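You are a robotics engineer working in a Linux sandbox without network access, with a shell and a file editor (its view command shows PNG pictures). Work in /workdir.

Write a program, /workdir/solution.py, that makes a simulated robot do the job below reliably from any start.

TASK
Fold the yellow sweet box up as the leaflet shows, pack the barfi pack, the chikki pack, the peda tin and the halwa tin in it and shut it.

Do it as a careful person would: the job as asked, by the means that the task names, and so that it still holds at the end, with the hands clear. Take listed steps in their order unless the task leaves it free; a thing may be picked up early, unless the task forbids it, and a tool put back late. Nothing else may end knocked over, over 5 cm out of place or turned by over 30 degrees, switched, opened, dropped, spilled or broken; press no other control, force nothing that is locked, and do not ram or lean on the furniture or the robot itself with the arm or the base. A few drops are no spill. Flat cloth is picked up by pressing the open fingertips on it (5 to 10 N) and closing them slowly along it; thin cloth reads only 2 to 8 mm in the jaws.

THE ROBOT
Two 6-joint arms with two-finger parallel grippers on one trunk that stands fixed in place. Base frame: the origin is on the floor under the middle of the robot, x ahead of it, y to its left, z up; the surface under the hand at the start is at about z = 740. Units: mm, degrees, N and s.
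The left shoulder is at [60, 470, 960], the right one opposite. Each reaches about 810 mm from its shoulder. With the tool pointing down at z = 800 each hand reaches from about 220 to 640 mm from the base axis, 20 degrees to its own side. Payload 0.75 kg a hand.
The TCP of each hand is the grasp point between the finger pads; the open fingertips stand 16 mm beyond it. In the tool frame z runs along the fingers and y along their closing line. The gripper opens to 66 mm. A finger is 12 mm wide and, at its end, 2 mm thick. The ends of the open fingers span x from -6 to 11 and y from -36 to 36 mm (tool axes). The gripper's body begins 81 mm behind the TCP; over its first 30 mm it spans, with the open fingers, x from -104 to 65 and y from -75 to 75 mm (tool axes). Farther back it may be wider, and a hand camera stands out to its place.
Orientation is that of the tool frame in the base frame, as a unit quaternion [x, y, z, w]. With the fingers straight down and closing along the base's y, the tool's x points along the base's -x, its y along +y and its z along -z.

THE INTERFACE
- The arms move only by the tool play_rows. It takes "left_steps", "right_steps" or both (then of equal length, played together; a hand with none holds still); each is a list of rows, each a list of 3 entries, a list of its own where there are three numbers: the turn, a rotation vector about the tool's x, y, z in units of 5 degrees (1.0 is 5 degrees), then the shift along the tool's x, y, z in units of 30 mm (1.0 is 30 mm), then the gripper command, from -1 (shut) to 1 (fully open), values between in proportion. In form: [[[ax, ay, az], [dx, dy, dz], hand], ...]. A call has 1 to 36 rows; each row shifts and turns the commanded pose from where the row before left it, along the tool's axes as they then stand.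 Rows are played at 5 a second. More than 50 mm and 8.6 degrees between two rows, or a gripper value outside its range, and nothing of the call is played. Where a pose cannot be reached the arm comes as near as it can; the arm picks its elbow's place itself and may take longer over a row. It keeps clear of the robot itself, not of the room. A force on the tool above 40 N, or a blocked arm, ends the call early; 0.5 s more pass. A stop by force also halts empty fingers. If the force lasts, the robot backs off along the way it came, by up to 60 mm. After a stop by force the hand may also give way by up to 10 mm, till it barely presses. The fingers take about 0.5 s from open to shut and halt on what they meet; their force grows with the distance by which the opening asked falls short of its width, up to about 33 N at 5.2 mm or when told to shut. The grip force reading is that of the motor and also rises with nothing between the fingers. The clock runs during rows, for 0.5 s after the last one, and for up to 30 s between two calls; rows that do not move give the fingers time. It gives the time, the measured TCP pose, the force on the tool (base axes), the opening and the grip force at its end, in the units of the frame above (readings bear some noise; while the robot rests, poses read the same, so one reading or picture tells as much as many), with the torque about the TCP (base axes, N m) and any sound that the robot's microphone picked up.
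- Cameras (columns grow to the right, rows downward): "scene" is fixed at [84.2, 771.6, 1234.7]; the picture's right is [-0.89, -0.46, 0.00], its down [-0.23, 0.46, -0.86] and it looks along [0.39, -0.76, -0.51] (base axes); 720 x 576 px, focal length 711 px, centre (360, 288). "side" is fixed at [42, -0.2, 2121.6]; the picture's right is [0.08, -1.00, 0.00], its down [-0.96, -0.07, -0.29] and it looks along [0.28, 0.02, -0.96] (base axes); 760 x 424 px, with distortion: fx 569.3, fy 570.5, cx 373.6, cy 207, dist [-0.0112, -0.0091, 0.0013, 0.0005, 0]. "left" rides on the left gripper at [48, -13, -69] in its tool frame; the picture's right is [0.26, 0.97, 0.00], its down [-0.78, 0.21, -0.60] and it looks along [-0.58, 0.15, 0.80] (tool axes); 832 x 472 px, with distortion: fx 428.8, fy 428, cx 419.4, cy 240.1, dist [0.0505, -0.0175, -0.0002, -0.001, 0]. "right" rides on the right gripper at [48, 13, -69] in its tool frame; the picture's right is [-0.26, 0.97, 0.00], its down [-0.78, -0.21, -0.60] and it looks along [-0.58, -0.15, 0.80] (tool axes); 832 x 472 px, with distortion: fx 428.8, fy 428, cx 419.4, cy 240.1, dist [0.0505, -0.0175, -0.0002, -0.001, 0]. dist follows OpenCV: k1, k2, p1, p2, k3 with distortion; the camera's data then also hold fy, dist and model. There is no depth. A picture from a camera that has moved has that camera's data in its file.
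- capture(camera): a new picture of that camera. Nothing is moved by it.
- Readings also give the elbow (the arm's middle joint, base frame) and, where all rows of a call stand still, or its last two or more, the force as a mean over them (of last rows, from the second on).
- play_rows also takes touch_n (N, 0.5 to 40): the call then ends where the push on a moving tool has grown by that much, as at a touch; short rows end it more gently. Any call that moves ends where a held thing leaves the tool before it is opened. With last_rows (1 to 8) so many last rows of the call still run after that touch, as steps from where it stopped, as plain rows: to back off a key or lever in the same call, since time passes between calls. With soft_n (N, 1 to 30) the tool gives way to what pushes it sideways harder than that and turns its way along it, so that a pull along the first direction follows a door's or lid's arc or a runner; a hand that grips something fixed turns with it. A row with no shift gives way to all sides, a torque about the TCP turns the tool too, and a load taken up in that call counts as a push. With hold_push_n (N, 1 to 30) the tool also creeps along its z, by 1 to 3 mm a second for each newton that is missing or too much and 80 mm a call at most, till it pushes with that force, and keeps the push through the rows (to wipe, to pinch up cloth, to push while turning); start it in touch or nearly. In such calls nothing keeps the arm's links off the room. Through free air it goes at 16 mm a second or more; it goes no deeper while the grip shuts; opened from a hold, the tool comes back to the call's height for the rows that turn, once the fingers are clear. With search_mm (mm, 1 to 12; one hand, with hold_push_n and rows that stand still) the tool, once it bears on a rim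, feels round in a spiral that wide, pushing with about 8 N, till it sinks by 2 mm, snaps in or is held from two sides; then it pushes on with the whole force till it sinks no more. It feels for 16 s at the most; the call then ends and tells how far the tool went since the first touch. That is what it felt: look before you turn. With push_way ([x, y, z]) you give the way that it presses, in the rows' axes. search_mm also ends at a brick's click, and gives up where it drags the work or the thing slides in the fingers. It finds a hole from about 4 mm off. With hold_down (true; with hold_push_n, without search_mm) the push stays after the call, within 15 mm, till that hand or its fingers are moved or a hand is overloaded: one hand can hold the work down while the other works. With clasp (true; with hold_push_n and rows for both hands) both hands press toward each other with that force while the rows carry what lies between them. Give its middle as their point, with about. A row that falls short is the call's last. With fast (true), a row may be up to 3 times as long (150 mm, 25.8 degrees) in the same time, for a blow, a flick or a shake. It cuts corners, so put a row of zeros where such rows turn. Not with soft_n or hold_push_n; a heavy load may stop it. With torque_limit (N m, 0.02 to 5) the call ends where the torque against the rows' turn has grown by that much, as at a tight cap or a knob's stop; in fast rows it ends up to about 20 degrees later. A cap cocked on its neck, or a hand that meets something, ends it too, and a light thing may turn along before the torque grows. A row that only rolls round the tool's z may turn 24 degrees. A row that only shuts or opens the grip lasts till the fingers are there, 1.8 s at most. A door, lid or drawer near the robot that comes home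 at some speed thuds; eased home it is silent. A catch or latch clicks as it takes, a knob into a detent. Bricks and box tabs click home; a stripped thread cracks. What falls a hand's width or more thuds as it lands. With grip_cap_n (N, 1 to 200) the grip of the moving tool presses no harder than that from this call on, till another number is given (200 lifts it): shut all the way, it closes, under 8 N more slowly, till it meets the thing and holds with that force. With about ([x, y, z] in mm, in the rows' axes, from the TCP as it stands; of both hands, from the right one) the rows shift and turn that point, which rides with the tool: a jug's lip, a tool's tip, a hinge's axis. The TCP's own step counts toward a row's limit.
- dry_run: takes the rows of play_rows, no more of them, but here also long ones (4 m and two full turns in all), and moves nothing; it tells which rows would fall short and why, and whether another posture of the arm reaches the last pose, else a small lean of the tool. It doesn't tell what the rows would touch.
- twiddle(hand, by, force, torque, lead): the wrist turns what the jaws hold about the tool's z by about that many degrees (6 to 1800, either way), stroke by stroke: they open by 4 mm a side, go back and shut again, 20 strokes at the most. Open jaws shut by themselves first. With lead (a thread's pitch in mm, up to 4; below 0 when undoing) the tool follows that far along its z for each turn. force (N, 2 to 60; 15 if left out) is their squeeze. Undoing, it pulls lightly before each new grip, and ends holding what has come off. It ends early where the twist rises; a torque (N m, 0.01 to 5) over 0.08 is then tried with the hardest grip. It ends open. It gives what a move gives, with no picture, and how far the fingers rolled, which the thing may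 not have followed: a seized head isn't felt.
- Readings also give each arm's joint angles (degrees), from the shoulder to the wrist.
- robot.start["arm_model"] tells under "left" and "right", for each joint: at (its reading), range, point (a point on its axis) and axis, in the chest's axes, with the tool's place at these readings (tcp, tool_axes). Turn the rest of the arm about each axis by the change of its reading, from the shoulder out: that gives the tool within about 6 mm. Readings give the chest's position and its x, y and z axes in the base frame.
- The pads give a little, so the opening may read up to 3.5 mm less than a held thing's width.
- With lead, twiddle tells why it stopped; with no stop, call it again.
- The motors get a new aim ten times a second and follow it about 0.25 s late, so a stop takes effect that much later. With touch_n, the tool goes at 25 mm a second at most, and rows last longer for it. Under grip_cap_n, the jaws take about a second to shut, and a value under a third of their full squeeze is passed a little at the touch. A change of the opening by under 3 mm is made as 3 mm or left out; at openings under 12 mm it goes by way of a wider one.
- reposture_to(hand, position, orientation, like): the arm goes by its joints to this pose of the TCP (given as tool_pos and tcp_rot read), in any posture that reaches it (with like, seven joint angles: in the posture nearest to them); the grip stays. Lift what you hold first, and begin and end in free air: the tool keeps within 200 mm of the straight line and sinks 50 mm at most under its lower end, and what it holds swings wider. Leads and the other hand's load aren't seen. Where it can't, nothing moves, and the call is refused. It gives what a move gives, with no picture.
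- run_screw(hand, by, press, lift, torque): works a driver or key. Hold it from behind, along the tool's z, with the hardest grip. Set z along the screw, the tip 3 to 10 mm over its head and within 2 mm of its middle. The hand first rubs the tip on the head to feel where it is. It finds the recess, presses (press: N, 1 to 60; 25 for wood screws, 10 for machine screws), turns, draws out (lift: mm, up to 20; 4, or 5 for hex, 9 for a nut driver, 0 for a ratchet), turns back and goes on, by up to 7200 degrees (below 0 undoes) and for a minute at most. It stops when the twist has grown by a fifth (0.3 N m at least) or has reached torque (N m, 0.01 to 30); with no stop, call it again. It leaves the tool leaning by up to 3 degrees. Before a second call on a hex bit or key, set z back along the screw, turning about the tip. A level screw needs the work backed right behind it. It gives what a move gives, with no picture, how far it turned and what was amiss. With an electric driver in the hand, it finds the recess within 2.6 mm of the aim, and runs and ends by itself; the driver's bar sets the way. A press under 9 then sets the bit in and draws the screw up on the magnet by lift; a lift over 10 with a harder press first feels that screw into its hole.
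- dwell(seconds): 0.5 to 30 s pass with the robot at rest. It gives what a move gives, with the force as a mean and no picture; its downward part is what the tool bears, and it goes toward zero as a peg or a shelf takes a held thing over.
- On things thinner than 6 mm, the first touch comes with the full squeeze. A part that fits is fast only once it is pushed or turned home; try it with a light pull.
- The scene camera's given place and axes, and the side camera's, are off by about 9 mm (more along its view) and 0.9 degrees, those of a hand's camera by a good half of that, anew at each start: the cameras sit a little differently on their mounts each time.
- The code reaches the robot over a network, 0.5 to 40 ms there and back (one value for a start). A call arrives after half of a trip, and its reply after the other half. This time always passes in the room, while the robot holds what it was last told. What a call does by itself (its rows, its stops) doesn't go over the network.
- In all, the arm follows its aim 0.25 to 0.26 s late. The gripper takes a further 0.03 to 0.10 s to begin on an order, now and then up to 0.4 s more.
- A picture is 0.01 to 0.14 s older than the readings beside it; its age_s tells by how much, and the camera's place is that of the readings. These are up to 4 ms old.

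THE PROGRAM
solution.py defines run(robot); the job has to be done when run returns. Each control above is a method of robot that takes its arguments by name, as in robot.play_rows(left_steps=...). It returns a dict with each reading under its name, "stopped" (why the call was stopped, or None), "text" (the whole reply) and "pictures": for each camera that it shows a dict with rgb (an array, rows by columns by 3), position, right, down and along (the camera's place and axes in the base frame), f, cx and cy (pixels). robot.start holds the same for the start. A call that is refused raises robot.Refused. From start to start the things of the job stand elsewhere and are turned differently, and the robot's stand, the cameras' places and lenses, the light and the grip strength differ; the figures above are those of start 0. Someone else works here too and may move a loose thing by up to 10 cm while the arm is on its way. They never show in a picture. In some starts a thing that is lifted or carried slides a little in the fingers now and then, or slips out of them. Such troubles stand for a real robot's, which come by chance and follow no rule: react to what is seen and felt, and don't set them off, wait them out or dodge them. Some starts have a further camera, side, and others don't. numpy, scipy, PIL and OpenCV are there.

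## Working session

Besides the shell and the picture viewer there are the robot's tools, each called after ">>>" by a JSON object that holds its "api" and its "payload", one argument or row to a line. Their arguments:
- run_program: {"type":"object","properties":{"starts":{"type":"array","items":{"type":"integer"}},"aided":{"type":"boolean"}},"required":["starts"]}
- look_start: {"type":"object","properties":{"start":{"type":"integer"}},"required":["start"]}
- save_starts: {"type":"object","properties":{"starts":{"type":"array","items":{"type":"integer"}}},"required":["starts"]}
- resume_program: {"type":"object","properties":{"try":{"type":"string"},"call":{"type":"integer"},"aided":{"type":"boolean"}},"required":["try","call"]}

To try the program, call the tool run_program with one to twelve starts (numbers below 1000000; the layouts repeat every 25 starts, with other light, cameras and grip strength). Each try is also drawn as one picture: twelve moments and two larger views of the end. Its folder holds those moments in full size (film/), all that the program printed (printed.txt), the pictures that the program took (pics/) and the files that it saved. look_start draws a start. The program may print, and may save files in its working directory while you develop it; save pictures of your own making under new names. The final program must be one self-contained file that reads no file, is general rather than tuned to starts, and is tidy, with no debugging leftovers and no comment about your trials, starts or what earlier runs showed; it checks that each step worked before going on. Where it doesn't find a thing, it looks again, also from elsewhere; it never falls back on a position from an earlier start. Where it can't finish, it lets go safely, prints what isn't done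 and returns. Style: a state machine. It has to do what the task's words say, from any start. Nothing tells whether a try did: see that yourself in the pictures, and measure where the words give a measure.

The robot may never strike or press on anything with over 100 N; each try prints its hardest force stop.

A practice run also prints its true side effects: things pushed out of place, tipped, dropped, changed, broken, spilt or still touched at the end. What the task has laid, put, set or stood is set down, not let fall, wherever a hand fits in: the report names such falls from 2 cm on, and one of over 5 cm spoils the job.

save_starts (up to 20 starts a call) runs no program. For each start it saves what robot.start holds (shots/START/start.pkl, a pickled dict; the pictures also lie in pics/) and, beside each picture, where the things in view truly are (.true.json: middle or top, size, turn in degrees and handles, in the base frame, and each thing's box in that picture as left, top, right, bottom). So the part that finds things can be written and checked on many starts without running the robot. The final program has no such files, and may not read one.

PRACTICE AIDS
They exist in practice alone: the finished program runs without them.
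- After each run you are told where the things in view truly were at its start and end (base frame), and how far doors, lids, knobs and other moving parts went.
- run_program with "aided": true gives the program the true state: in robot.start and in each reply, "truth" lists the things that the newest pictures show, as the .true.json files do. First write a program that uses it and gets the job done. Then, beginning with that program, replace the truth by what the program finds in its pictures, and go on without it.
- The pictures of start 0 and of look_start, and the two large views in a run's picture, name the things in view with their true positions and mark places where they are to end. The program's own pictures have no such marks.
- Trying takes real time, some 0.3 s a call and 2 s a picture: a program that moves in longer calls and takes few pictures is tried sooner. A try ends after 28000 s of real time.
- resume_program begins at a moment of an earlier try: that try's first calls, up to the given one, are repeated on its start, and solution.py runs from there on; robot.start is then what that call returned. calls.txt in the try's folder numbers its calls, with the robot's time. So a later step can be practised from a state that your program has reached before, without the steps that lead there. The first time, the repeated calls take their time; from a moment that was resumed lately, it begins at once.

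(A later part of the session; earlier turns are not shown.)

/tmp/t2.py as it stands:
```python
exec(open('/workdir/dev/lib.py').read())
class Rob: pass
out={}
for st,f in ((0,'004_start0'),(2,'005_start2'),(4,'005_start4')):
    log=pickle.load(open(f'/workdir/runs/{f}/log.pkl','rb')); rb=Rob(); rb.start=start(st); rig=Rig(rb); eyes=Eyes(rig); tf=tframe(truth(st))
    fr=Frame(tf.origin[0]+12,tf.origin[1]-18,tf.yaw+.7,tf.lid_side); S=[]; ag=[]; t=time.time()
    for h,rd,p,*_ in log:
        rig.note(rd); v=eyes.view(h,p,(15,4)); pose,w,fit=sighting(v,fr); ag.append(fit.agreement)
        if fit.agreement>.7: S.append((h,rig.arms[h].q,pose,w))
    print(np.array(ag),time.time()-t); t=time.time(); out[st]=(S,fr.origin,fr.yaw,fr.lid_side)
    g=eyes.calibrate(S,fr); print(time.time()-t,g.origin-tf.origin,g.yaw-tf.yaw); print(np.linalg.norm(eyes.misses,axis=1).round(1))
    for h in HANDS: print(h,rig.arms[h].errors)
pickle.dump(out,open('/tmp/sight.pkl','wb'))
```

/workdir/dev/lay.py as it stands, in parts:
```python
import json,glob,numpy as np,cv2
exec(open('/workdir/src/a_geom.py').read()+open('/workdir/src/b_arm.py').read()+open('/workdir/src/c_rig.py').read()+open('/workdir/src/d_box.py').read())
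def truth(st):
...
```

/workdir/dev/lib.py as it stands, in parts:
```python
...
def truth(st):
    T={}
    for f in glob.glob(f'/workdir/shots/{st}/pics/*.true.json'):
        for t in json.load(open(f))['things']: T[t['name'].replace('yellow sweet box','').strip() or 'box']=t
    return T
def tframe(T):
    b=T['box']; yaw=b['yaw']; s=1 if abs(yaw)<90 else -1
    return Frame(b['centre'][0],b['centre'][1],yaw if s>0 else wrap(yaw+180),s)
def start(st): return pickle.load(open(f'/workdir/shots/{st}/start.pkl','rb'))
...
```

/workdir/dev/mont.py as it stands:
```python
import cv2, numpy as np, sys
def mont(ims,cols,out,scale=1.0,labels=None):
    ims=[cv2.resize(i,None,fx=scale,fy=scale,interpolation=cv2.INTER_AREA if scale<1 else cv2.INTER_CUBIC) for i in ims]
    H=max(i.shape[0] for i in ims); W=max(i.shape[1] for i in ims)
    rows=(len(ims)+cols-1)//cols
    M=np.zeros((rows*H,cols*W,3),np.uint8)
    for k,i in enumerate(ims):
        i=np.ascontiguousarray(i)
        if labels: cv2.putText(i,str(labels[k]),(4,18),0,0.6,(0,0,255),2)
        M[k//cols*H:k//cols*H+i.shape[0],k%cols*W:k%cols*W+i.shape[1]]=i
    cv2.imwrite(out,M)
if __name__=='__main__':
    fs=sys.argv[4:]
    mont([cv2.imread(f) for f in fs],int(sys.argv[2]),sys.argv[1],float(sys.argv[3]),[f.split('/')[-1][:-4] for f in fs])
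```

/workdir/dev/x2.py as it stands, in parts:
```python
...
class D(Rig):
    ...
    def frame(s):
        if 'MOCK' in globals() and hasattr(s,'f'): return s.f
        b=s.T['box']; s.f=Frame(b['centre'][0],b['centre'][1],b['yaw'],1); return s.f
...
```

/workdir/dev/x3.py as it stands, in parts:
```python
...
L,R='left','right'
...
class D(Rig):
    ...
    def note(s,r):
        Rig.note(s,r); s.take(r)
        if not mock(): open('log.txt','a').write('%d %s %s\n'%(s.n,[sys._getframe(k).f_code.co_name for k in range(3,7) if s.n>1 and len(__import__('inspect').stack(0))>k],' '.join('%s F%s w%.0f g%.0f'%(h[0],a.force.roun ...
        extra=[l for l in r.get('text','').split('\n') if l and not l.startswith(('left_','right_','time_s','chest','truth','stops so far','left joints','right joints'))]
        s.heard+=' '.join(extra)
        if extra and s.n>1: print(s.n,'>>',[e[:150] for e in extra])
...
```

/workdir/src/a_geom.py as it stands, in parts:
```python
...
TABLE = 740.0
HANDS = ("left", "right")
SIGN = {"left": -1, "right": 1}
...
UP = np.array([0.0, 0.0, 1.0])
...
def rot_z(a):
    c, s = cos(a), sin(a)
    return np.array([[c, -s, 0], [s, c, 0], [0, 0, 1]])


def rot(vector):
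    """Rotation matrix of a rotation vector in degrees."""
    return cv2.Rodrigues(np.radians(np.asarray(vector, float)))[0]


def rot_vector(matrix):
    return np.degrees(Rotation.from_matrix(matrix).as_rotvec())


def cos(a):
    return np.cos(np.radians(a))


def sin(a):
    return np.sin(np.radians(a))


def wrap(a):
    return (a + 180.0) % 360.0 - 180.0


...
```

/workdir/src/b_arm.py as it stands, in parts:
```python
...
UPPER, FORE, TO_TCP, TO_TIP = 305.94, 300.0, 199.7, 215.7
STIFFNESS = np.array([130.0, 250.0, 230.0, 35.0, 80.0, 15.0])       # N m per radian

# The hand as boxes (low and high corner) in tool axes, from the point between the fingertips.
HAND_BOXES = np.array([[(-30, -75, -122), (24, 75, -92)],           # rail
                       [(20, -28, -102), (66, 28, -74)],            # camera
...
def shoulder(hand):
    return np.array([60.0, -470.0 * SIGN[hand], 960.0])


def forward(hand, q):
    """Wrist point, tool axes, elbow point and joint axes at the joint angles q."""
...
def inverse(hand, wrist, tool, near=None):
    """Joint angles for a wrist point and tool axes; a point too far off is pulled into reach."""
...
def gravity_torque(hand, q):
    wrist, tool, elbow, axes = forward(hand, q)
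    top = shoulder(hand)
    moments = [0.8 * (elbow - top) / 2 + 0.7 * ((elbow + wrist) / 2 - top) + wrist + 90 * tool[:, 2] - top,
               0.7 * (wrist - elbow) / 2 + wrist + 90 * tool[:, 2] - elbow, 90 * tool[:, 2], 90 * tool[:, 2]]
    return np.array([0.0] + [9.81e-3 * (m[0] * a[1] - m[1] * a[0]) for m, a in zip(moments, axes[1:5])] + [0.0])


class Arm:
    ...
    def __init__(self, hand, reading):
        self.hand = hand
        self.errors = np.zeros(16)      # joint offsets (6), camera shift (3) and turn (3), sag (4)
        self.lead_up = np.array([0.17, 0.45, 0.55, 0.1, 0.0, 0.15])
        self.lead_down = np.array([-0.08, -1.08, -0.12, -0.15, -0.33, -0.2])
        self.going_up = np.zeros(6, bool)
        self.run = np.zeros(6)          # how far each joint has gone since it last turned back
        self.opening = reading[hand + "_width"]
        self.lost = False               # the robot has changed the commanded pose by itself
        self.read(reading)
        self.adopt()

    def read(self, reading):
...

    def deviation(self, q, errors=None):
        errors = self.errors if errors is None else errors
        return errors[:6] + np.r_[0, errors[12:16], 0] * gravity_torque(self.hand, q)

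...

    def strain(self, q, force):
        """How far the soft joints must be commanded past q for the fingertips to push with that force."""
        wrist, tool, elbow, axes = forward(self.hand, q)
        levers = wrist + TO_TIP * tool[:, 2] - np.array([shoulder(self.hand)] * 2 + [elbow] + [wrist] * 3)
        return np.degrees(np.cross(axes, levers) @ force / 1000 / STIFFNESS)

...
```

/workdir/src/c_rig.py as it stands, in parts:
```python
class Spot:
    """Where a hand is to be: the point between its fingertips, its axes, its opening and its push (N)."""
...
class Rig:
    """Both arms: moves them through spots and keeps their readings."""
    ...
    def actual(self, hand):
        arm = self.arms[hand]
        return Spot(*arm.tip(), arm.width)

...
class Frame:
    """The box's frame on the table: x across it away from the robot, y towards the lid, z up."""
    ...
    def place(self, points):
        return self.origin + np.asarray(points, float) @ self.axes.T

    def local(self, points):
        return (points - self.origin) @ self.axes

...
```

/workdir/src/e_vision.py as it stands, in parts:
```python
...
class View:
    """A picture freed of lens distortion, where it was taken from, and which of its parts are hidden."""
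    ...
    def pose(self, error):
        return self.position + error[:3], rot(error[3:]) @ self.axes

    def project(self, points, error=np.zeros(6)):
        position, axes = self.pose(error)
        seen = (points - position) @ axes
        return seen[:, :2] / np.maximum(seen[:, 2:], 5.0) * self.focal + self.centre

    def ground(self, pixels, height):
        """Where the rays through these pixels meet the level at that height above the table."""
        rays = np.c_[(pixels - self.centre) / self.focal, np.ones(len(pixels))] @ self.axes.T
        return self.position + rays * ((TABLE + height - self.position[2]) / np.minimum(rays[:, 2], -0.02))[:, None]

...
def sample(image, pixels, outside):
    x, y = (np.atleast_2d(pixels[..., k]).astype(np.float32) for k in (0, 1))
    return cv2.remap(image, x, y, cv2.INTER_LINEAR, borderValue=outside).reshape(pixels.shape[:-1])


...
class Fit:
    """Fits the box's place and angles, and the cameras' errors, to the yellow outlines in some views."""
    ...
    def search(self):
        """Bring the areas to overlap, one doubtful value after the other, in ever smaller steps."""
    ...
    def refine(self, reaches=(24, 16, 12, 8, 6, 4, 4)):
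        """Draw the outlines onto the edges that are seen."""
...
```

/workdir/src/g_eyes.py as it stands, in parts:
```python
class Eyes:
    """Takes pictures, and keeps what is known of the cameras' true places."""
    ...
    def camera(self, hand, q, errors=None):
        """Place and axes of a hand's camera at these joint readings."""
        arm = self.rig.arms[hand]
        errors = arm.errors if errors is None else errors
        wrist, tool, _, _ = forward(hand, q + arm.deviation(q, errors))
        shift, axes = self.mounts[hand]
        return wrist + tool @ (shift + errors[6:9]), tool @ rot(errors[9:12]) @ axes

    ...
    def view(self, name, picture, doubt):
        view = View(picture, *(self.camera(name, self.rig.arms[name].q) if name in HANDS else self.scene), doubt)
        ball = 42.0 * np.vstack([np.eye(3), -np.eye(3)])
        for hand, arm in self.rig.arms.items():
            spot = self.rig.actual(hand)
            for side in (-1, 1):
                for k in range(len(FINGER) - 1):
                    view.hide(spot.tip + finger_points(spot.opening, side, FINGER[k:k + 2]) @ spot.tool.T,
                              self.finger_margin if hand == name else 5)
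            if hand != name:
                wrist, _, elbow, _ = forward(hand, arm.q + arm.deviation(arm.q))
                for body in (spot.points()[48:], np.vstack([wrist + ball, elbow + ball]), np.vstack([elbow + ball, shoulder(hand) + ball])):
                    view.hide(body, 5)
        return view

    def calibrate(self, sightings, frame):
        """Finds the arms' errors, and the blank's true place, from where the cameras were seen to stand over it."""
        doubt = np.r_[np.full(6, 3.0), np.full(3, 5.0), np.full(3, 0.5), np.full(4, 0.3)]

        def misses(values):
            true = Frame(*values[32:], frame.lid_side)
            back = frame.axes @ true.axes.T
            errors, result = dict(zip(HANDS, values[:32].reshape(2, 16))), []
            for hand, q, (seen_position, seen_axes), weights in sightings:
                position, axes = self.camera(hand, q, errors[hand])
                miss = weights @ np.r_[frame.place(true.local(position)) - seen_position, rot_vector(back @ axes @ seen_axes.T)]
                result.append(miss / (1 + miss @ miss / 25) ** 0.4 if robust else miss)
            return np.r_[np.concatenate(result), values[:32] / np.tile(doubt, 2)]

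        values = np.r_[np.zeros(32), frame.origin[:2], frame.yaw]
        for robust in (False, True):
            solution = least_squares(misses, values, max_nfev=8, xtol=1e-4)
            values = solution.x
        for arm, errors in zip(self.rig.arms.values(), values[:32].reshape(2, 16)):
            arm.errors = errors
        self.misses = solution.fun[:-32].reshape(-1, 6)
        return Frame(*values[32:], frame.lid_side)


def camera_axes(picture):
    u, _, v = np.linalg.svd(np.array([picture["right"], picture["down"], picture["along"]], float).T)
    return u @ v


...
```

```bash
cd /workdir; cat > /tmp/t5.py <<'E'
exec(open('/workdir/dev/lib.py').read())
class Rob: pass
out=pickle.load(open('/tmp/sight.pkl','rb'))
EX={'base':(3,3.),'tilt':(2,.3),'len':(2,2.),'scale':(6,.01),'sign':(4,.3),'sin':(12,.3),'ax':(6,.3)}
for st in (2,4):
    S,o,yaw,ls=out[st]; fr=Frame(o[0],o[1],yaw,ls); tf=tframe(truth(st)); rb=Rob(); rb.start=start(st); rig=Rig(rb); eyes=Eyes(rig)
    for ex in (None,'base','tilt','len','scale','sign','sin'):
        n,sg=EX.get(ex,(0,1)); N=16+n
        doubt=np.r_[np.full(6,3.),np.full(3,5.),np.full(3,.5),np.full(4,.3),np.full(n,sg)]
        def cam(h,q,e):
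            x=e[16:]; qq=q+rig.arms[h].deviation(q,e[:16]); s=SIGN[h]
            if ex=='scale': qq=qq+x*(q-[40,20,70,0,80,0])
            if ex=='sign': qq=qq+np.r_[0,x,0]*np.tanh(gravity_torque(h,q)/.1)
            if ex=='sin': qq=qq+x[:6]*(sin(q)-sin(np.array([40,20,70,0,80,0])))+x[6:]*(cos(q)-cos(np.array([40,20,70,0,80,0])))
            w,tool,el,_=forward(h,qq)
            if ex=='len': w=w+x[0]*(el-shoulder(h))/306+x[1]*(w-el)/300
            if ex=='base': w=w+x
            if ex=='tilt': R=rot([*x,0]); w=shoulder(h)+R@(w-shoulder(h)); tool=R@tool
            sh,ax=eyes.mounts[h]; return w+tool@(sh+e[6:9]),tool@rot(e[9:12])@ax
        def f(v):
            true=Frame(*v[-3:],ls); back=fr.axes@true.axes.T; E=dict(zip(HANDS,v[:-3].reshape(2,N))); r=[]
            for h,q,(sp,sa),W in S:
                p,a=cam(h,q,E[h]); r.append(W@np.r_[fr.place(true.local(p))-sp,rot_vector(back@a@sa.T)])
            return np.r_[np.concatenate(r),v[:-3]/np.tile(doubt,2)]
        r=least_squares(f,np.r_[np.zeros(2*N),o[:2],yaw],max_nfev=8); C=np.linalg.inv(r.jac.T@r.jac)
        print(st,ex,round(2*r.cost),r.x[-3:]-[*tf.origin[:2],tf.yaw],np.sqrt(np.diag(C))[-3:],r.x[16:N],r.x[N+16:2*N])
E
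python3 /tmp/t5.py
```

```text
2 None 244 [-1.34  2.56  0.67] [0.56 0.56 0.08] [] []
2 base 186 [0.93 2.41 0.69] [2.23 2.93 0.27] [ 0.06 -4.06 -1.57] [-0.06  4.06  0.93]
2 tilt 200 [-1.13  2.73  0.63] [0.57 0.59 0.08] [-0.31 -0.22] [-0.19 -0.63]
2 len 228 [1.35 3.39 0.75] [0.9  1.22 0.11] [0.72 1.5 ] [2.44 0.82]
2 scale 210 [-0.27  1.1   0.6 ] [0.68 0.75 0.09] [-0.01 -0.01  0.    0.01  0.01  0.  ] [-0.01 -0.    0.    0.    0.    0.  ]
2 sign 243 [-1.3   2.61  0.66] [0.57 0.57 0.08] [ 0.01 -0.   -0.   -0.03] [ 0.    0.   -0.05  0.04]
2 sin 216 [-0.52  1.51  0.61] [0.66 0.72 0.09] [-0.38 -0.09  0.15  0.27  0.07  0.05  0.31  0.18 -0.13  0.08 -0.21  0.01] [-0.16 -0.13 -0.11  0.07  0.06  0.03  0.24 -0.03 -0.07  0.04 -0.2  -0.06]
4 None 355 [-0.76 -4.42 -0.24] [0.59 0.51 0.07] [] []
4 base 339 [-0.32 -3.86 -0.21] [2.21 2.62 0.27] [ 0.05 -0.68 -0.47] [-0.05  0.68  3.86]
4 tilt 267 [-0.29 -4.57 -0.3 ] [0.6  0.53 0.07] [ 0.06 -0.59] [-0.26 -0.55]
4 len 338 [-1.46 -5.64 -0.33] [0.73 0.92 0.09] [-0.19  0.73] [ 0.25 -3.39]
4 scale 308 [-0.85 -5.3  -0.29] [0.66 0.68 0.08] [-0.01 -0.01 -0.    0.   -0.    0.  ] [-0.   -0.01 -0.01 -0.   -0.01  0.  ]
4 sign 351 [-0.71 -4.4  -0.24] [0.59 0.52 0.07] [ 0.   -0.01 -0.03 -0.03] [-0.   -0.    0.07  0.1 ]
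4 sin 310 [-0.73 -4.79 -0.25] [0.67 0.66 0.08] [-0.32 -0.14 -0.1   0.2  -0.01 -0.02  0.36  0.24  0.18 -0.15  0.09  0.05] [ 0.   -0.22 -0.41 -0.14 -0.2   0.11  0.26  0.1   0.33 -0.2   0.18 -0.02]
```

```bash
cd /workdir; python3 - <<'E'
p='/workdir/src/b_arm.py'; s=open(p).read()
s=s.replace('''        self.errors = np.zeros(16)      # joint offsets (6), camera shift (3) and turn (3), sag (4)
''','''        self.errors = np.zeros(len(ARM_DOUBT))
''')
s=s.replace('''STIFFNESS = np.array([130.0, 250.0, 230.0, 35.0, 80.0, 15.0])       # N m per radian
''','''STIFFNESS = np.array([130.0, 250.0, 230.0, 35.0, 80.0, 15.0])       # N m per radian
# An arm's errors: joint offsets (6), camera shift (3) and turn (3), sag per N m (4), shoulder shift (3) and tilt (2).
ARM_DOUBT = np.repeat([3.0, 5.0, 0.5, 0.2, 2.0, 0.4], [6, 3, 3, 4, 3, 2])
''')
a=s.index('    def deviation('); b=s.index('    def strain(')
s=s[:a]+'''    def deviation(self, q, errors):
        return errors[:6] + np.r_[0, errors[12:16], 0] * gravity_torque(self.hand, q)

    def wrist(self, q, errors):
        """True wrist point and tool axes at these joint readings."""
        wrist, tool, _, _ = forward(self.hand, q + self.deviation(q, errors))
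        top, tilt = shoulder(self.hand), rot([*errors[19:21], 0])
        return top + errors[16:19] + tilt @ (wrist - top), tilt @ tool

    def tip(self, q):
        """True place of the point between the fingertips, and the true tool axes."""
        wrist, tool = self.wrist(q, self.errors)
        return wrist + TO_TIP * tool[:, 2], tool

    def joints_for(self, tip, tool, near=None):
        top, tilt = shoulder(self.hand), rot([*self.errors[19:21], 0])
        wrist = top + tilt.T @ (tip - TO_TIP * tool[:, 2] - top - self.errors[16:19])
        true = inverse(self.hand, wrist, tilt.T @ tool, near)
        return true - self.deviation(true - self.errors[:6], self.errors)

'''+s[b:]
open(p,'w').write(s)
p='/workdir/src/c_rig.py'; s=open(p).read()
s=s.replace("Spot(*arm.tip(), arm.width)","Spot(*arm.tip(arm.q), arm.width)")
open(p,'w').write(s)
p='/workdir/src/g_eyes.py'; s=open(p).read()
s=s.replace("        wrist, tool, _, _ = forward(hand, q + arm.deviation(q, errors))\n","        wrist, tool = arm.wrist(q, errors)\n")
s=s.replace("forward(hand, arm.q + arm.deviation(arm.q))","forward(hand, arm.q + arm.errors[:6])")
a=s.index('        doubt = np.r_[np.full(6'); b=s.index('def camera_axes')
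s=s[:a]+'''        def misses(values):
            true = Frame(*values[-3:], frame.lid_side)
            back = frame.axes @ true.axes.T
            errors, result = dict(zip(HANDS, values[:-3].reshape(2, -1))), []
            for hand, q, (seen_position, seen_axes), weights in sightings:
                position, axes = self.camera(hand, q, errors[hand])
                miss = weights @ np.r_[frame.place(true.local(position)) - seen_position, rot_vector(back @ axes @ seen_axes.T)]
                result.append(miss / (1 + miss @ miss / 25) ** 0.4 if robust else miss)
            return np.r_[np.concatenate(result), values[:-3] / np.tile(ARM_DOUBT, 2)]

        values = np.r_[np.zeros(2 * len(ARM_DOUBT)), frame.origin[:2], frame.yaw]
        for robust in (False, True):
            solution = least_squares(misses, values, max_nfev=8, xtol=1e-4)
            values = solution.x
        for arm, errors in zip(self.rig.arms.values(), values[:-3].reshape(2, -1)):
            arm.errors = errors
        self.misses = solution.fun[:6 * len(sightings)].reshape(-1, 6)
        return Frame(*values[-3:], frame.lid_side)


'''+s[b:]
open(p,'w').write(s)
E
cat >> src/e_vision.py <<'E'


class Sweet:
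    """A pack or a tin: its look, its size, and where it was last seen."""

    def __init__(self, name, hues, length, width, height):
        self.name, self.hues, self.length, self.width, self.height = name, hues, length, width, height
        self.round = length == width
        self.radius = width / 2 if self.round else np.hypot(length, width) / 2
        self.place, self.yaw = None, 0.0
        if self.round:
            ring = np.array([(cos(a), sin(a), 0) for a in range(0, 360, 10)])
            self.corners = np.vstack([ring * (width / 2 - 1), ring * (width / 2 - 2) + height * UP])
        else:
            self.corners = np.array([(x * length / 2, y * width / 2, z * height) for x in (-1, 1) for y in (-1, 1) for z in (0, 1)])

    def points(self, x, y, yaw, floor=0.0):
        return self.corners @ rot_z(yaw).T + (x, y, TABLE + floor)

    def colour(self, view):
        hue, saturation, value = cv2.split(cv2.cvtColor(view.rgb, cv2.COLOR_RGB2HSV))
        low, high = self.hues
        mask = ((hue - low) % 360 < high - low) & (saturation > 0.3) & (saturation * value > 10)
        strong = mask & (saturation > 0.42)
        return mask & (cv2.dilate(cv2.erode(strong.astype(np.uint8), np.ones((2, 2))), np.ones((9, 9))) > 0)

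    def finds(self, view, floor=0.0):
        """For each patch of its colour: how badly its outline fits there (mm), and the x, y and yaw that fit best."""
        mask, found = self.colour(view), []
        ways = np.array([(cos(a), sin(a)) for a in range(0, 360, 10)])
        count, labels = cv2.connectedComponents(cv2.dilate(mask.astype(np.uint8), np.ones((9, 9))))
        for label in range(1, count):
            pixels = np.argwhere(mask & (labels == label))[:, ::-1]
            middle = view.ground((pixels.min(0) + pixels.max(0))[None] / 2, floor + self.height / 2)[0]
            scale = (middle - view.position) @ view.axes[:, 2] / view.focal[0]
            if not (180 < middle[0] < 850 and abs(middle[1]) < 620 and 150 < len(pixels) * scale ** 2 < 6000):
                continue
            reach = (pixels @ ways.T).max(0) + 0.3
            open_ways = sample(view.hidden, pixels[(pixels @ ways.T).argmax(0)] + 3 * ways, 1) == 0

            def misses(pose):
                miss = ((view.project(self.points(*pose, floor)) @ ways.T).max(0) - reach) * scale
                return np.where(open_ways, miss, np.minimum(miss, 0) + 0.05 * miss)

            best = min((least_squares(misses, (*middle[:2], yaw), loss="soft_l1", max_nfev=15)
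                        for yaw in ((0,) if self.round else range(0, 180, 30))), key=lambda solution: solution.cost)
            fill = len(pixels) / cv2.contourArea(cv2.convexHull(view.project(self.points(*best.x, floor)).astype(np.float32)))
            if fill > 0.15:
                found.append((np.sqrt(np.mean(best.fun ** 2)) + 6 * np.mean(~open_ways), best.x))
        return sorted(found, key=lambda find: find[0])


def list_sweets():
    return [Sweet("barfi pack", (85, 155), 62, 44, 22), Sweet("chikki pack", (-15, 11), 62, 40, 20),
            Sweet("peda tin", (205, 245), 50, 50, 22), Sweet("halwa tin", (11, 29), 50, 50, 22)]
E
cat > /tmp/t6.py <<'E'
exec(open('/workdir/dev/lib.py').read())
class Rob: pass
for st in range(25):
    rb=Rob(); rb.start=s=start(st); rig=Rig(rb); eyes=Eyes(rig); T=truth(st); f=tframe(T)
    v=eyes.view('scene',s['pictures']['scene'],(9,.9)); fit=Fit([v],f,{},(.01,)*3,{}); fit.search(); fit.refine(); v.position,v.axes=v.pose(fit.values[-6:])
    out=[]; t=time.time()
    for sw in list_sweets():
        F=sw.finds(v); c=np.array(T[sw.name]['centre'][:2])
        out.append(' '.join('%.1f:%d,%d%s'%(m,*(x[:2]-c).round(),'' if sw.round else '/%d'%(wrap(2*(x[2]-T[sw.name]['yaw']))/2)) for m,x in F[:2]).ljust(32))
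    print(st,round(fit.agreement,2),*out,round(time.time()-t,1))
E
python3 /tmp/t2.py | grep -v '^\['; python3 /tmp/t6.py
```

```text
1.1615149974822998 [-0.07 -1.11  0.  ] 0.1820973260201768
left [-1.33 -1.45  0.34  4.12 -0.8  -0.95 -8.54  2.8   2.68  0.03  0.35  0.02  0.05  0.14  0.06  0.02  0.08 -0.77 -1.73 -0.23  0.38]
right [ 1.63  0.85 -0.07 -3.98 -0.92  5.18  2.26 -0.75  4.3  -0.07  0.19  0.15 -0.04  0.03 -0.03 -0.02 -0.08  0.77 -0.08  0.08  0.01]
 0.99 0.99 0.25 0.99 1.  ] 6.351066827774048
2.9305343627929688 [0.63 2.66 0.  ] 0.6357257376613767
left [ 0.21  0.69 -0.72 -2.36  1.53 -2.2  -4.88  0.66 -0.78 -0.05  0.36  0.07 -0.02  0.07 -0.03 -0.19  0.03 -3.1  -0.61 -0.19 -0.01]
right [ 1.37  0.16  0.31 -3.09 -1.66 -3.85  1.48  1.99 -0.03 -0.31 -0.05 -0.12  0.03 -0.02  0.01  0.03 -0.03  3.1   0.05 -0.26 -0.47]
 0.78 0.98 1.   0.97 0.94] 6.28399658203125
3.3007216453552246 [-0.14 -4.11  0.  ] -0.23944921156598475
left [-0.7   0.69 -0.24  3.55 -0.92 -1.01 10.01  6.08 -3.06 -0.69 -0.58 -0.04 -0.03  0.07 -0.14 -0.11  0.02 -0.33  0.32  0.07 -0.63]
right [ 0.03  0.37  0.04 -1.27  0.8  -2.83  4.15  4.17 -6.16 -0.15 -0.71 -0.1   0.    0.08  0.06 -0.04 -0.02  0.33  1.69 -0.25 -0.59]
0 0.85 4.2:0,-1/19                      1.1:-1,-1/4                      8.5:-5,2                         1.0:1,-3 20.2:-225,-293          0.1
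1 0.9 4.7:3,2/0                        1.0:3,4/0                        5.3:-3,-13                       2.6:-4,-6 12.6:198,148           0.2
2 0.99 4.4:1,1/-10                      2.5:0,-4/1                       0.6:2,-2 11.3:-395,-497          1.2:3,-3                         0.1
3 0.96 0.9:1,4/1                        2.0:0,4/-3                       5.5:-4,-10                       2.5:-133,193 6.0:-223,193        0.1
4 0.9 6.4:-2,-3/21                     3.1:-2,2/10                      0.4:1,-2 8.9:-349,-739           1.3:2,-4 90.0:36,91              0.1
5 0.96 11.0:12,2/32                     2.6:4,-1/2                       1.8:-3,-1                        1.3:1,-2 154.6:-146,-32          0.1
6 0.99 1.0:-2,4/0                       0.5:-1,4/0                       6.6:2,-4                         1.0:2,-2 26.3:-87,-80            0.1
7 0.96 1.3:3,3/0                        0.5:3,4/0                        7.7:-3,-8                        1.5:-2,-4 33.9:505,197           0.1
8 0.89 0.9:-1,5/0                       0.6:-2,3/0                       6.3:-3,-8                        32.5:-132,99 107.9:-226,-726     0.1
9 0.97 7.3:0,3/-2                       0.5:0,3/-1                       6.3:-8,-12                       1.3:-2,-4 6.4:-82,127            0.2
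10 0.91 5.5:1,12/-63                     2.0:-1,3/1                       1.2:1,-2                         2.2:1,-1 7.7:312,-756            0.1
11 0.93                                  0.5:3,3/1                        5.2:-5,-12                       3.6:-7,-13 10.3:-365,175         0.1
12 0.9 7.0:-2,3/67                      4.4:3,-1/4                       0.4:-2,-3                        0.9:-1,-2 17.8:-69,162           0.1
13 0.87 5.5:-1,-5/53                     3.9:1,7/-68                      8.2:0,0                          1.3:1,-4 15.6:-472,108           0.1
14 0.83 12.2:-7,18/-9 16.3:38,33/-12     2.9:-2,2/4                       5.8:-3,-10                       7.7:1,1 9.2:-193,-487            0.2
15 0.92 1.2:0,4/1                        0.4:1,4/0                        6.5:0,-10                        1.8:0,-6 13.6:437,101            0.1
16 0.87 6.4:-4,2/61                      3.4:-3,7/-25                     0.7:3,-3                         1.2:3,-4 19.1:-393,50            0.1
17 0.91 1.2:-2,3/0                       0.6:-3,1/0                       6.6:1,-11                        1.1:1,-3 70.1:-275,-650          0.1
18 0.98 3.1:3,1/25                       2.5:2,7/-61                      0.7:-3,-4                        1.0:-4,-3 47.2:-365,-128         0.1
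19 0.91 12.6:-14,11/-25                  0.3:-1,4/0                       7.8:0,-9                         2.5:1,-4 23.0:135,-823           0.2
20 0.9 15.1:7,19/-2                     0.5:2,5/0                        6.9:-3,-9                        2.0:-5,-4 142.9:-370,-635        0.2
21 0.97 6.0:-1,4/4                       0.7:0,3/-1                       6.3:-4,-21                       4.4:0,-4                         0.1
22 0.9 4.0:0,3/0                        0.5:1,3/0                        5.5:-2,-12                       2.2:-3,-7 15.9:-144,-858         0.1
23 0.91 3.5:3,0/-8                       1.0:1,2/-3                       0.3:-1,-3                        1.4:0,-2 9.0:208,-682            0.1
24 0.96 4.3:1,7/81                       1.5:1,0/14                       0.2:-2,-3                        1.0:-1,-1 8.1:187,238            0.2
```

```bash
cd /workdir; cat > /tmp/t7.py <<'E'
exec(open('/workdir/dev/lib.py').read())
class Rob: pass
out=pickle.load(open('/tmp/sight.pkl','rb'))
for st,f in ((2,'005_start2'),(4,'005_start4')):
    log=pickle.load(open(f'/workdir/runs/{f}/log.pkl','rb')); rb=Rob(); rb.start=start(st); rig=Rig(rb); eyes=Eyes(rig); T=truth(st); tf=tframe(T)
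    S,o,yaw,ls=out[st]; g=eyes.calibrate(S,Frame(o[0],o[1],yaw,ls)); eyes.finger_margin=10; R={}
    for h,rd,p,*_ in log:
        rig.note(rd); v=eyes.view(h,p,(1,.1))
        for sw in list_sweets():
            c=g.place(tf.local(np.array(T[sw.name]['centre'])))[:2]
            for m,x in sw.finds(v)[:2]:
                if m<6: R.setdefault(sw.name,[]).append('%s%.1f:%d,%d%s'%(h[0],m,*(x[:2]-c).round(),'' if sw.round else '/%d'%(wrap(2*(x[2]-T[sw.name]['yaw']))/2)))
    for k,v in R.items(): print(st,k,*v)
for st in range(25):
    rb=Rob(); rb.start=s=start(st); rig=Rig(rb); eyes=Eyes(rig); T=truth(st); out=[]
    for sw in list_sweets():
        o=''
        for h in HANDS:
            v=eyes.view(h,s['pictures'][h],(1,1)); c=np.array(T[sw.name]['centre'][:2])
            o+=' '.join('%.1f:%d,%d '%(m,*(x[:2]-c).round()) for m,x in sw.finds(v)[:2] if m<8)
        out.append(o.ljust(30))
    print(st,*out)
E
python3 /tmp/t7.py
```

```text
2 chikki pack l1.3:-1,0/1 l4.8:0,-17/-63 l2.5:-1,0/2 l2.4:-2,-1/0 l4.3:0,-2/2 l3.8:2,-2/1 l4.4:-1,-1/3 l2.9:1,-4/1 r4.3:-2,2/0 r5.4:-1,2/3 r3.6:-1,0/0 r3.2:-1,1/1
2 barfi pack l2.0:2,-2/-4 r2.8:2,-3/0 r4.8:4,1/5 r4.3:0,1/0 r1.4:1,2/1
2 halwa tin r3.8:-1,-3
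4 halwa tin r3.8:1,-4 r4.0:0,-4
4 peda tin r4.2:-2,-5
0 6.6:-12,16                     6.3:-11,26                                                                                  
1 2.1:-9,-19                     4.3:-11,-16                    0.5:-25,-11                    4.9:-32,-12                   
2 5.1:-30,-11                    3.4:-44,-29                                                   6.7:-17,225  6.7:106,167      
3 5.1:13,0                       2.4:15,2                       1.7:-25,-2                     6.4:-30,4                     
4 4.1:-23,16                     6.4:-44,11                                                                                  
5 2.0:-21,1                      6.6:-17,2                                                     3.7:13,3                      
6 1.9:-6,20                                                     0.7:-17,3                      1.6:-15,6  6.6:298,253        
7                                6.6:165,931 4.8:4,-2           2.0:28,-5                      4.0:31,2                      
8 6.5:-2,-9                      3.9:13,-8                                                     6.3:-5,-29  6.3:299,275       
9 3.6:23,-13                     2.0:20,-16                     3.4:-9,9                       6.4:-13,8  6.4:105,260        
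10 3.4:18,-8                      6.0:20,-2                                                     2.7:-23,-5 6.4:352,-152       
11 3.7:5,5                        1.6:3,5                        6.4:-10,-29                    1.3:-22,-19                   
12                                                                                              2.5:-8,-4                     
13                                1.1:-2,1                       0.6:-25,-25                    0.9:-52,-28                   
14 4.4:-17,39                     6.2:-63,51                     6.4:20,-7                      7.0:19,-3                     
15                                1.5:-8,-9                                                     5.2:-16,-7                    
16 4.1:4,-6                       0.4:4,-3                       3.4:-6,3                       3.6:0,15                      
17 3.9:-2,18                      4.6:-22,46                                                    2.2:14,9                      
18 4.9:38,-45                                                    6.4:-12,-6                                                   
19 3.4:12,-5                      6.9:223,986 3.3:10,-6                                         5.1:22,10                     
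20 1.5:14,-6                      6.6:24,15                      2.3:-26,-20                    6.4:-31,-16  6.6:20,201       
21                                6.4:29,-30                     0.4:-3,-10                     5.2:-5,-10                    
22                                3.6:-2,8                       0.7:-27,-15                    2.6:-41,-13  6.5:40,336       
23 4.1:-23,23                     0.9:-23,22                                                    1.7:23,19                     
24 3.4:1,-10                      4.5:2,-7                       2.8:10,-13                     3.2:10,-5  6.6:525,198        
```

```bash
cd /workdir; cat > /tmp/t8.py <<'E'
exec(open('/workdir/dev/lib.py').read())
class Rob: pass
ims=[];L=[]
for st in range(25):
    rb=Rob(); rb.start=s=start(st); rig=Rig(rb); eyes=Eyes(rig); T=truth(st); eyes.finger_margin=15
    for h in HANDS:
        v=eyes.view(h,s['pictures'][h],(1,1))
        for sw in list_sweets():
            c=np.array(T[sw.name]['centre'][:2])
            for m,x in sw.finds(v)[:1]:
                if m<6 and np.linalg.norm(x[:2]-c)<70:
                    im=v.rgb[...,::-1].astype('u1').copy(); mk=sw.colour(v); im[(v.hidden>0)]//=2; im[mk]=(255,0,255); px=v.project(sw.points(*x)); 
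                    cv2.polylines(im,[cv2.convexHull(px.astype('i4'))],True,(0,255,255),1); u,w=px.mean(0).astype(int)
                    ims.append(cv2.resize(cv2.getRectSubPix(im,(110,110),(float(u),float(w))),(160,160))); L.append('%d %.1f'%(st,m))
mont(ims[:60],10,'/workdir/v/a.png',1,L)
E
python3 /tmp/t8.py
```

```text
(no output)
```

View /workdir/v/a.png

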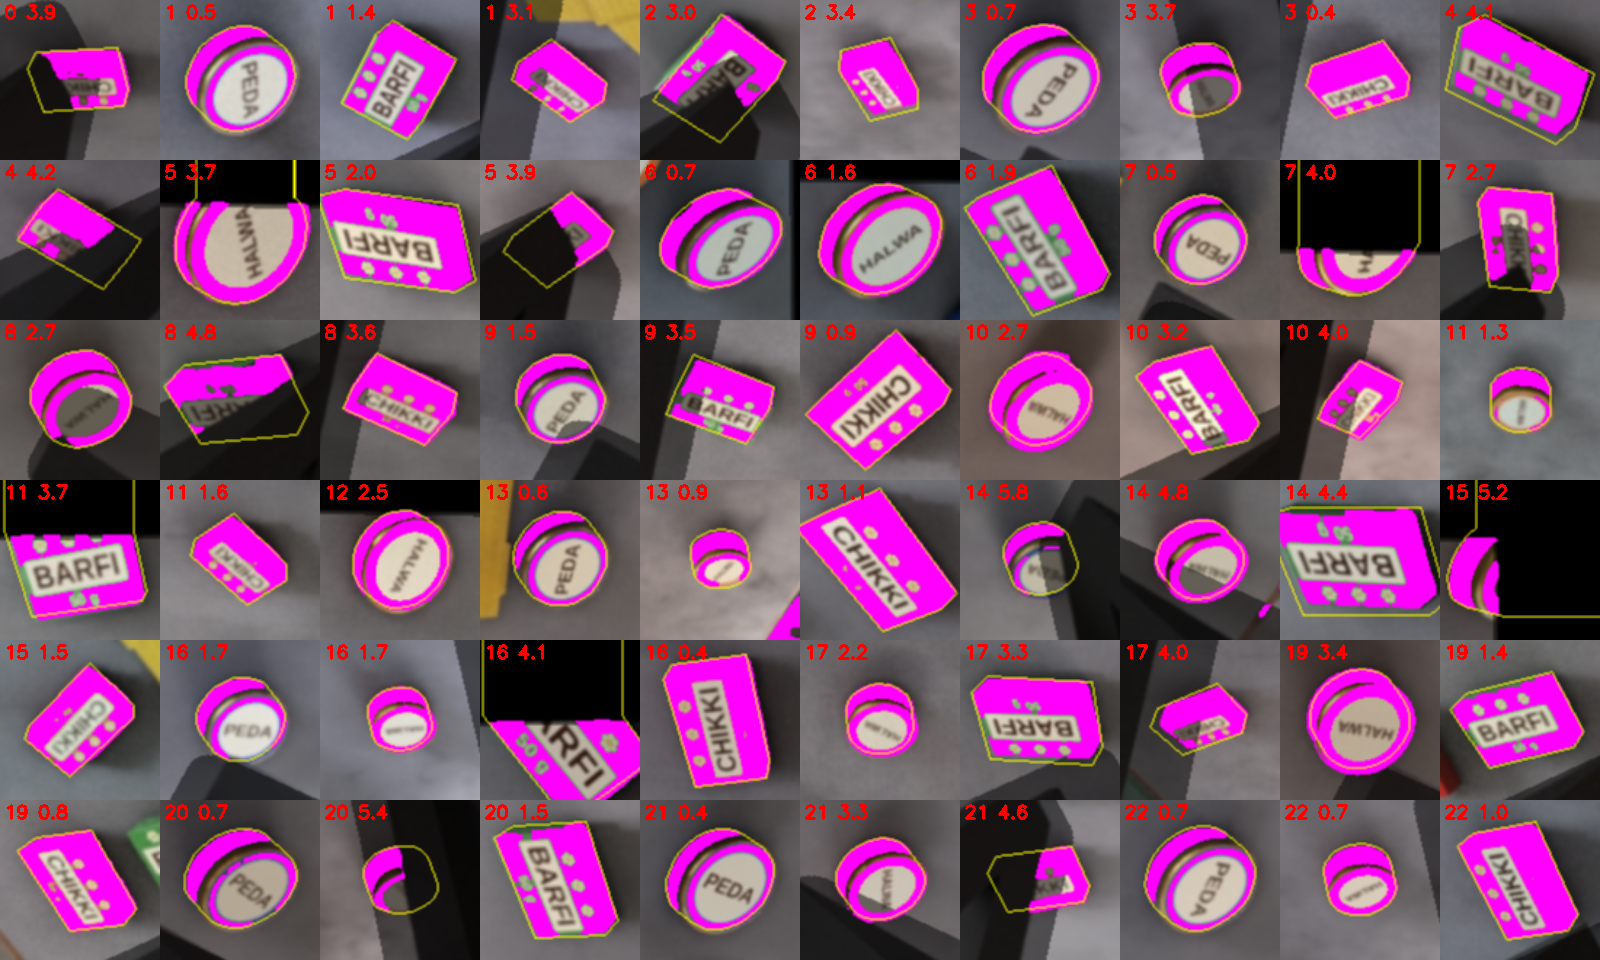

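```bash
cd /workdir; python3 - <<'E'
p='/workdir/src/e_vision.py'; s=open(p).read()
s=s.replace('''    def __init__(self, name, hues, length, width, height):
        self.name, self.hues, self.length, self.width, self.height = name, hues, length, width, height
''','''    def __init__(self, name, hues, saturation, size):
        self.name, self.hues, self.saturation = name, hues, saturation
        length, width, height = self.length, self.width, self.height = size
''')
s=s.replace("(saturation > 0.3) & (saturation * value > 10)","(saturation > self.saturation) & (saturation * value > 8)").replace("mask & (saturation > 0.42)","mask & (saturation > self.saturation + 0.11)")
a=s.index('    return [Sweet(')
s=s[:a]+'''    return [Sweet("barfi pack", (80, 160), 0.19, (62, 44, 22)), Sweet("chikki pack", (-15, 11), 0.34, (62, 40, 20)),
            Sweet("peda tin", (205, 245), 0.29, (50, 50, 22)), Sweet("halwa tin", (11, 29), 0.44, (50, 50, 22))]
'''
open(p,'w').write(s)
E
python3 /tmp/t6.py | cut -c1-140; cat > /tmp/t9.py <<'E'
exec(open('/workdir/dev/lib.py').read())
for st,px in ((0,[(178,262),(271,156),(39,76),(203,28)]),(5,[(1196-1152,795-461),(1392-1152,688-461),(np.nan,np.nan),(1338-1152,546-461)]),(1,[(926-576,189),(1019-576,283),(999-576,64),(1136-576,117)])):
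    p=start(st)['pictures']['scene']; v=View(p,np.array(p['position']),camera_axes(p),(1,1)); px=np.array(px)/.8
    B=v.ground(px[:2],0); d=B[1]-B[0]; n=np.cross(d,UP); n/=np.linalg.norm(n); n*=np.sign(n[0])
    r=least_squares(lambda x:np.nan_to_num(v.project(B+x[0]*(cos(x[1])*n+sin(x[1])*UP))-px[2:]).ravel(),[300,50]); print(B[:,:2].ravel(),r.x,r.fun)
E
python3 /tmp/t9.py
```

```text
0 0.85 0.9:0,-4/10                      1.3:-1,-1/6                      8.1:-5,2                         0.5:1,-3                         0
1 0.9 0.6:3,2/0                        1.1:3,4/1                        5.3:-3,-13                       5.5:-4,-8                        0.
2 0.99 2.6:1,1/-8                       2.8:0,2/-61                      0.6:2,-2 11.2:-395,-497          0.7:2,-3 10.9:-260,-162          0
3 0.96 0.4:1,4/0                        2.4:0,4/-6                       5.4:-4,-10                       4.3:-4,-3                        0
4 0.9 4.1:-2,-1/15                     3.5:-3,2/18                      0.4:1,-3 8.6:-349,-739           0.9:2,-4                         0.
5 0.96 3.4:1,3/7                        2.7:4,-1/2                       1.6:-2,-1                        0.7:1,-2 10.0:-140,-51           0
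6 0.99 0.4:-2,4/0                       0.7:-1,4/0                       6.4:2,-4                         0.6:2,-2 14.3:191,346            0
7 0.96 0.6:3,2/0                        0.7:3,4/0                        7.5:-3,-9                        0.6:-2,-3                        0
8 0.89 0.3:-1,4/0                       0.7:-2,3/0                       6.3:-3,-8                        24.2:-118,100 35.9:-229,-729     0
9 0.97 0.9:0,3/-1                       0.6:0,3/-1                       6.4:-6,-9                        3.6:-4,-7 9.5:39,157             0
10 0.91 5.2:1,11/-61                     2.1:-1,2/0                       1.1:1,-2                         1.1:2,-2 143.1:-128,50           
11 0.93 0.7:2,3/0                        0.6:3,3/1                        5.1:-5,-14                       4.2:-4,-8                        
12 0.9 2.9:2,-2/-1                      4.9:3,-1/4                       0.4:-2,-2                        4.4:0,0                          0
13 0.87 3.0:3,0/-79                      4.4:0,11/-69                     8.0:0,1                          0.6:1,-4 5.6:50,173              
14 0.83 0.4:-1,4/0                       3.2:-2,2/5                       5.7:-3,-10                       2.6:-2,0 40.5:276,89             
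15 0.92 0.4:0,4/0                        0.4:1,4/0                        6.4:0,-10                        2.7:-1,-7 14.7:360,110           
16 0.87 4.5:-1,-1/-4                     3.5:-3,6/-27                     0.7:3,-3                         0.8:3,-4                         
17 0.91 0.5:-2,2/0                       0.7:-3,2/0                       6.5:1,-11                        5.1:0,-8                         
18 0.98 2.3:4,1/17 9.3:347,-182/62       3.0:1,11/-62                     0.7:-3,-4                        0.4:-4,-3 6.8:84,192             
19 0.91 0.6:0,3/0                        0.3:-1,4/0                       7.8:0,-9                         2.0:0,-6 9.8:-174,-463           
20 0.9 0.5:3,3/0                        0.7:2,5/1                        6.9:-3,-9                        1.5:-6,-6 12.6:71,159            0
21 0.97 0.6:0,3/0                        0.8:0,3/-1                       6.3:-4,-21                       5.4:-7,-16 9.0:297,191           
22 0.9 0.5:0,3/-1                       0.6:1,3/0                        5.5:-2,-12                       2.7:-2,-6                        0
23 0.91 1.6:2,2/-6                       1.3:1,2/-5                       0.3:-1,-3                        0.8:0,-3 75.1:-93,10             
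24 0.96 2.8:2,2/77                       1.5:1,0/14                       0.2:-2,-3                        0.6:-1,-2 56.1:-80,95            
[ 570.94  197.34  639.68 -229.49] [318.45  57.88] [ 12.56   4.45 -16.92  -8.42]
[716.78 316.72 621.81 -88.6 ] [282.85  64.78] [0. 0. 0. 0.]
[ 708.4   270.73  671.25 -170.88] [302.62  59.51] [ 0.64  5.53 -0.54 -3.94]
```

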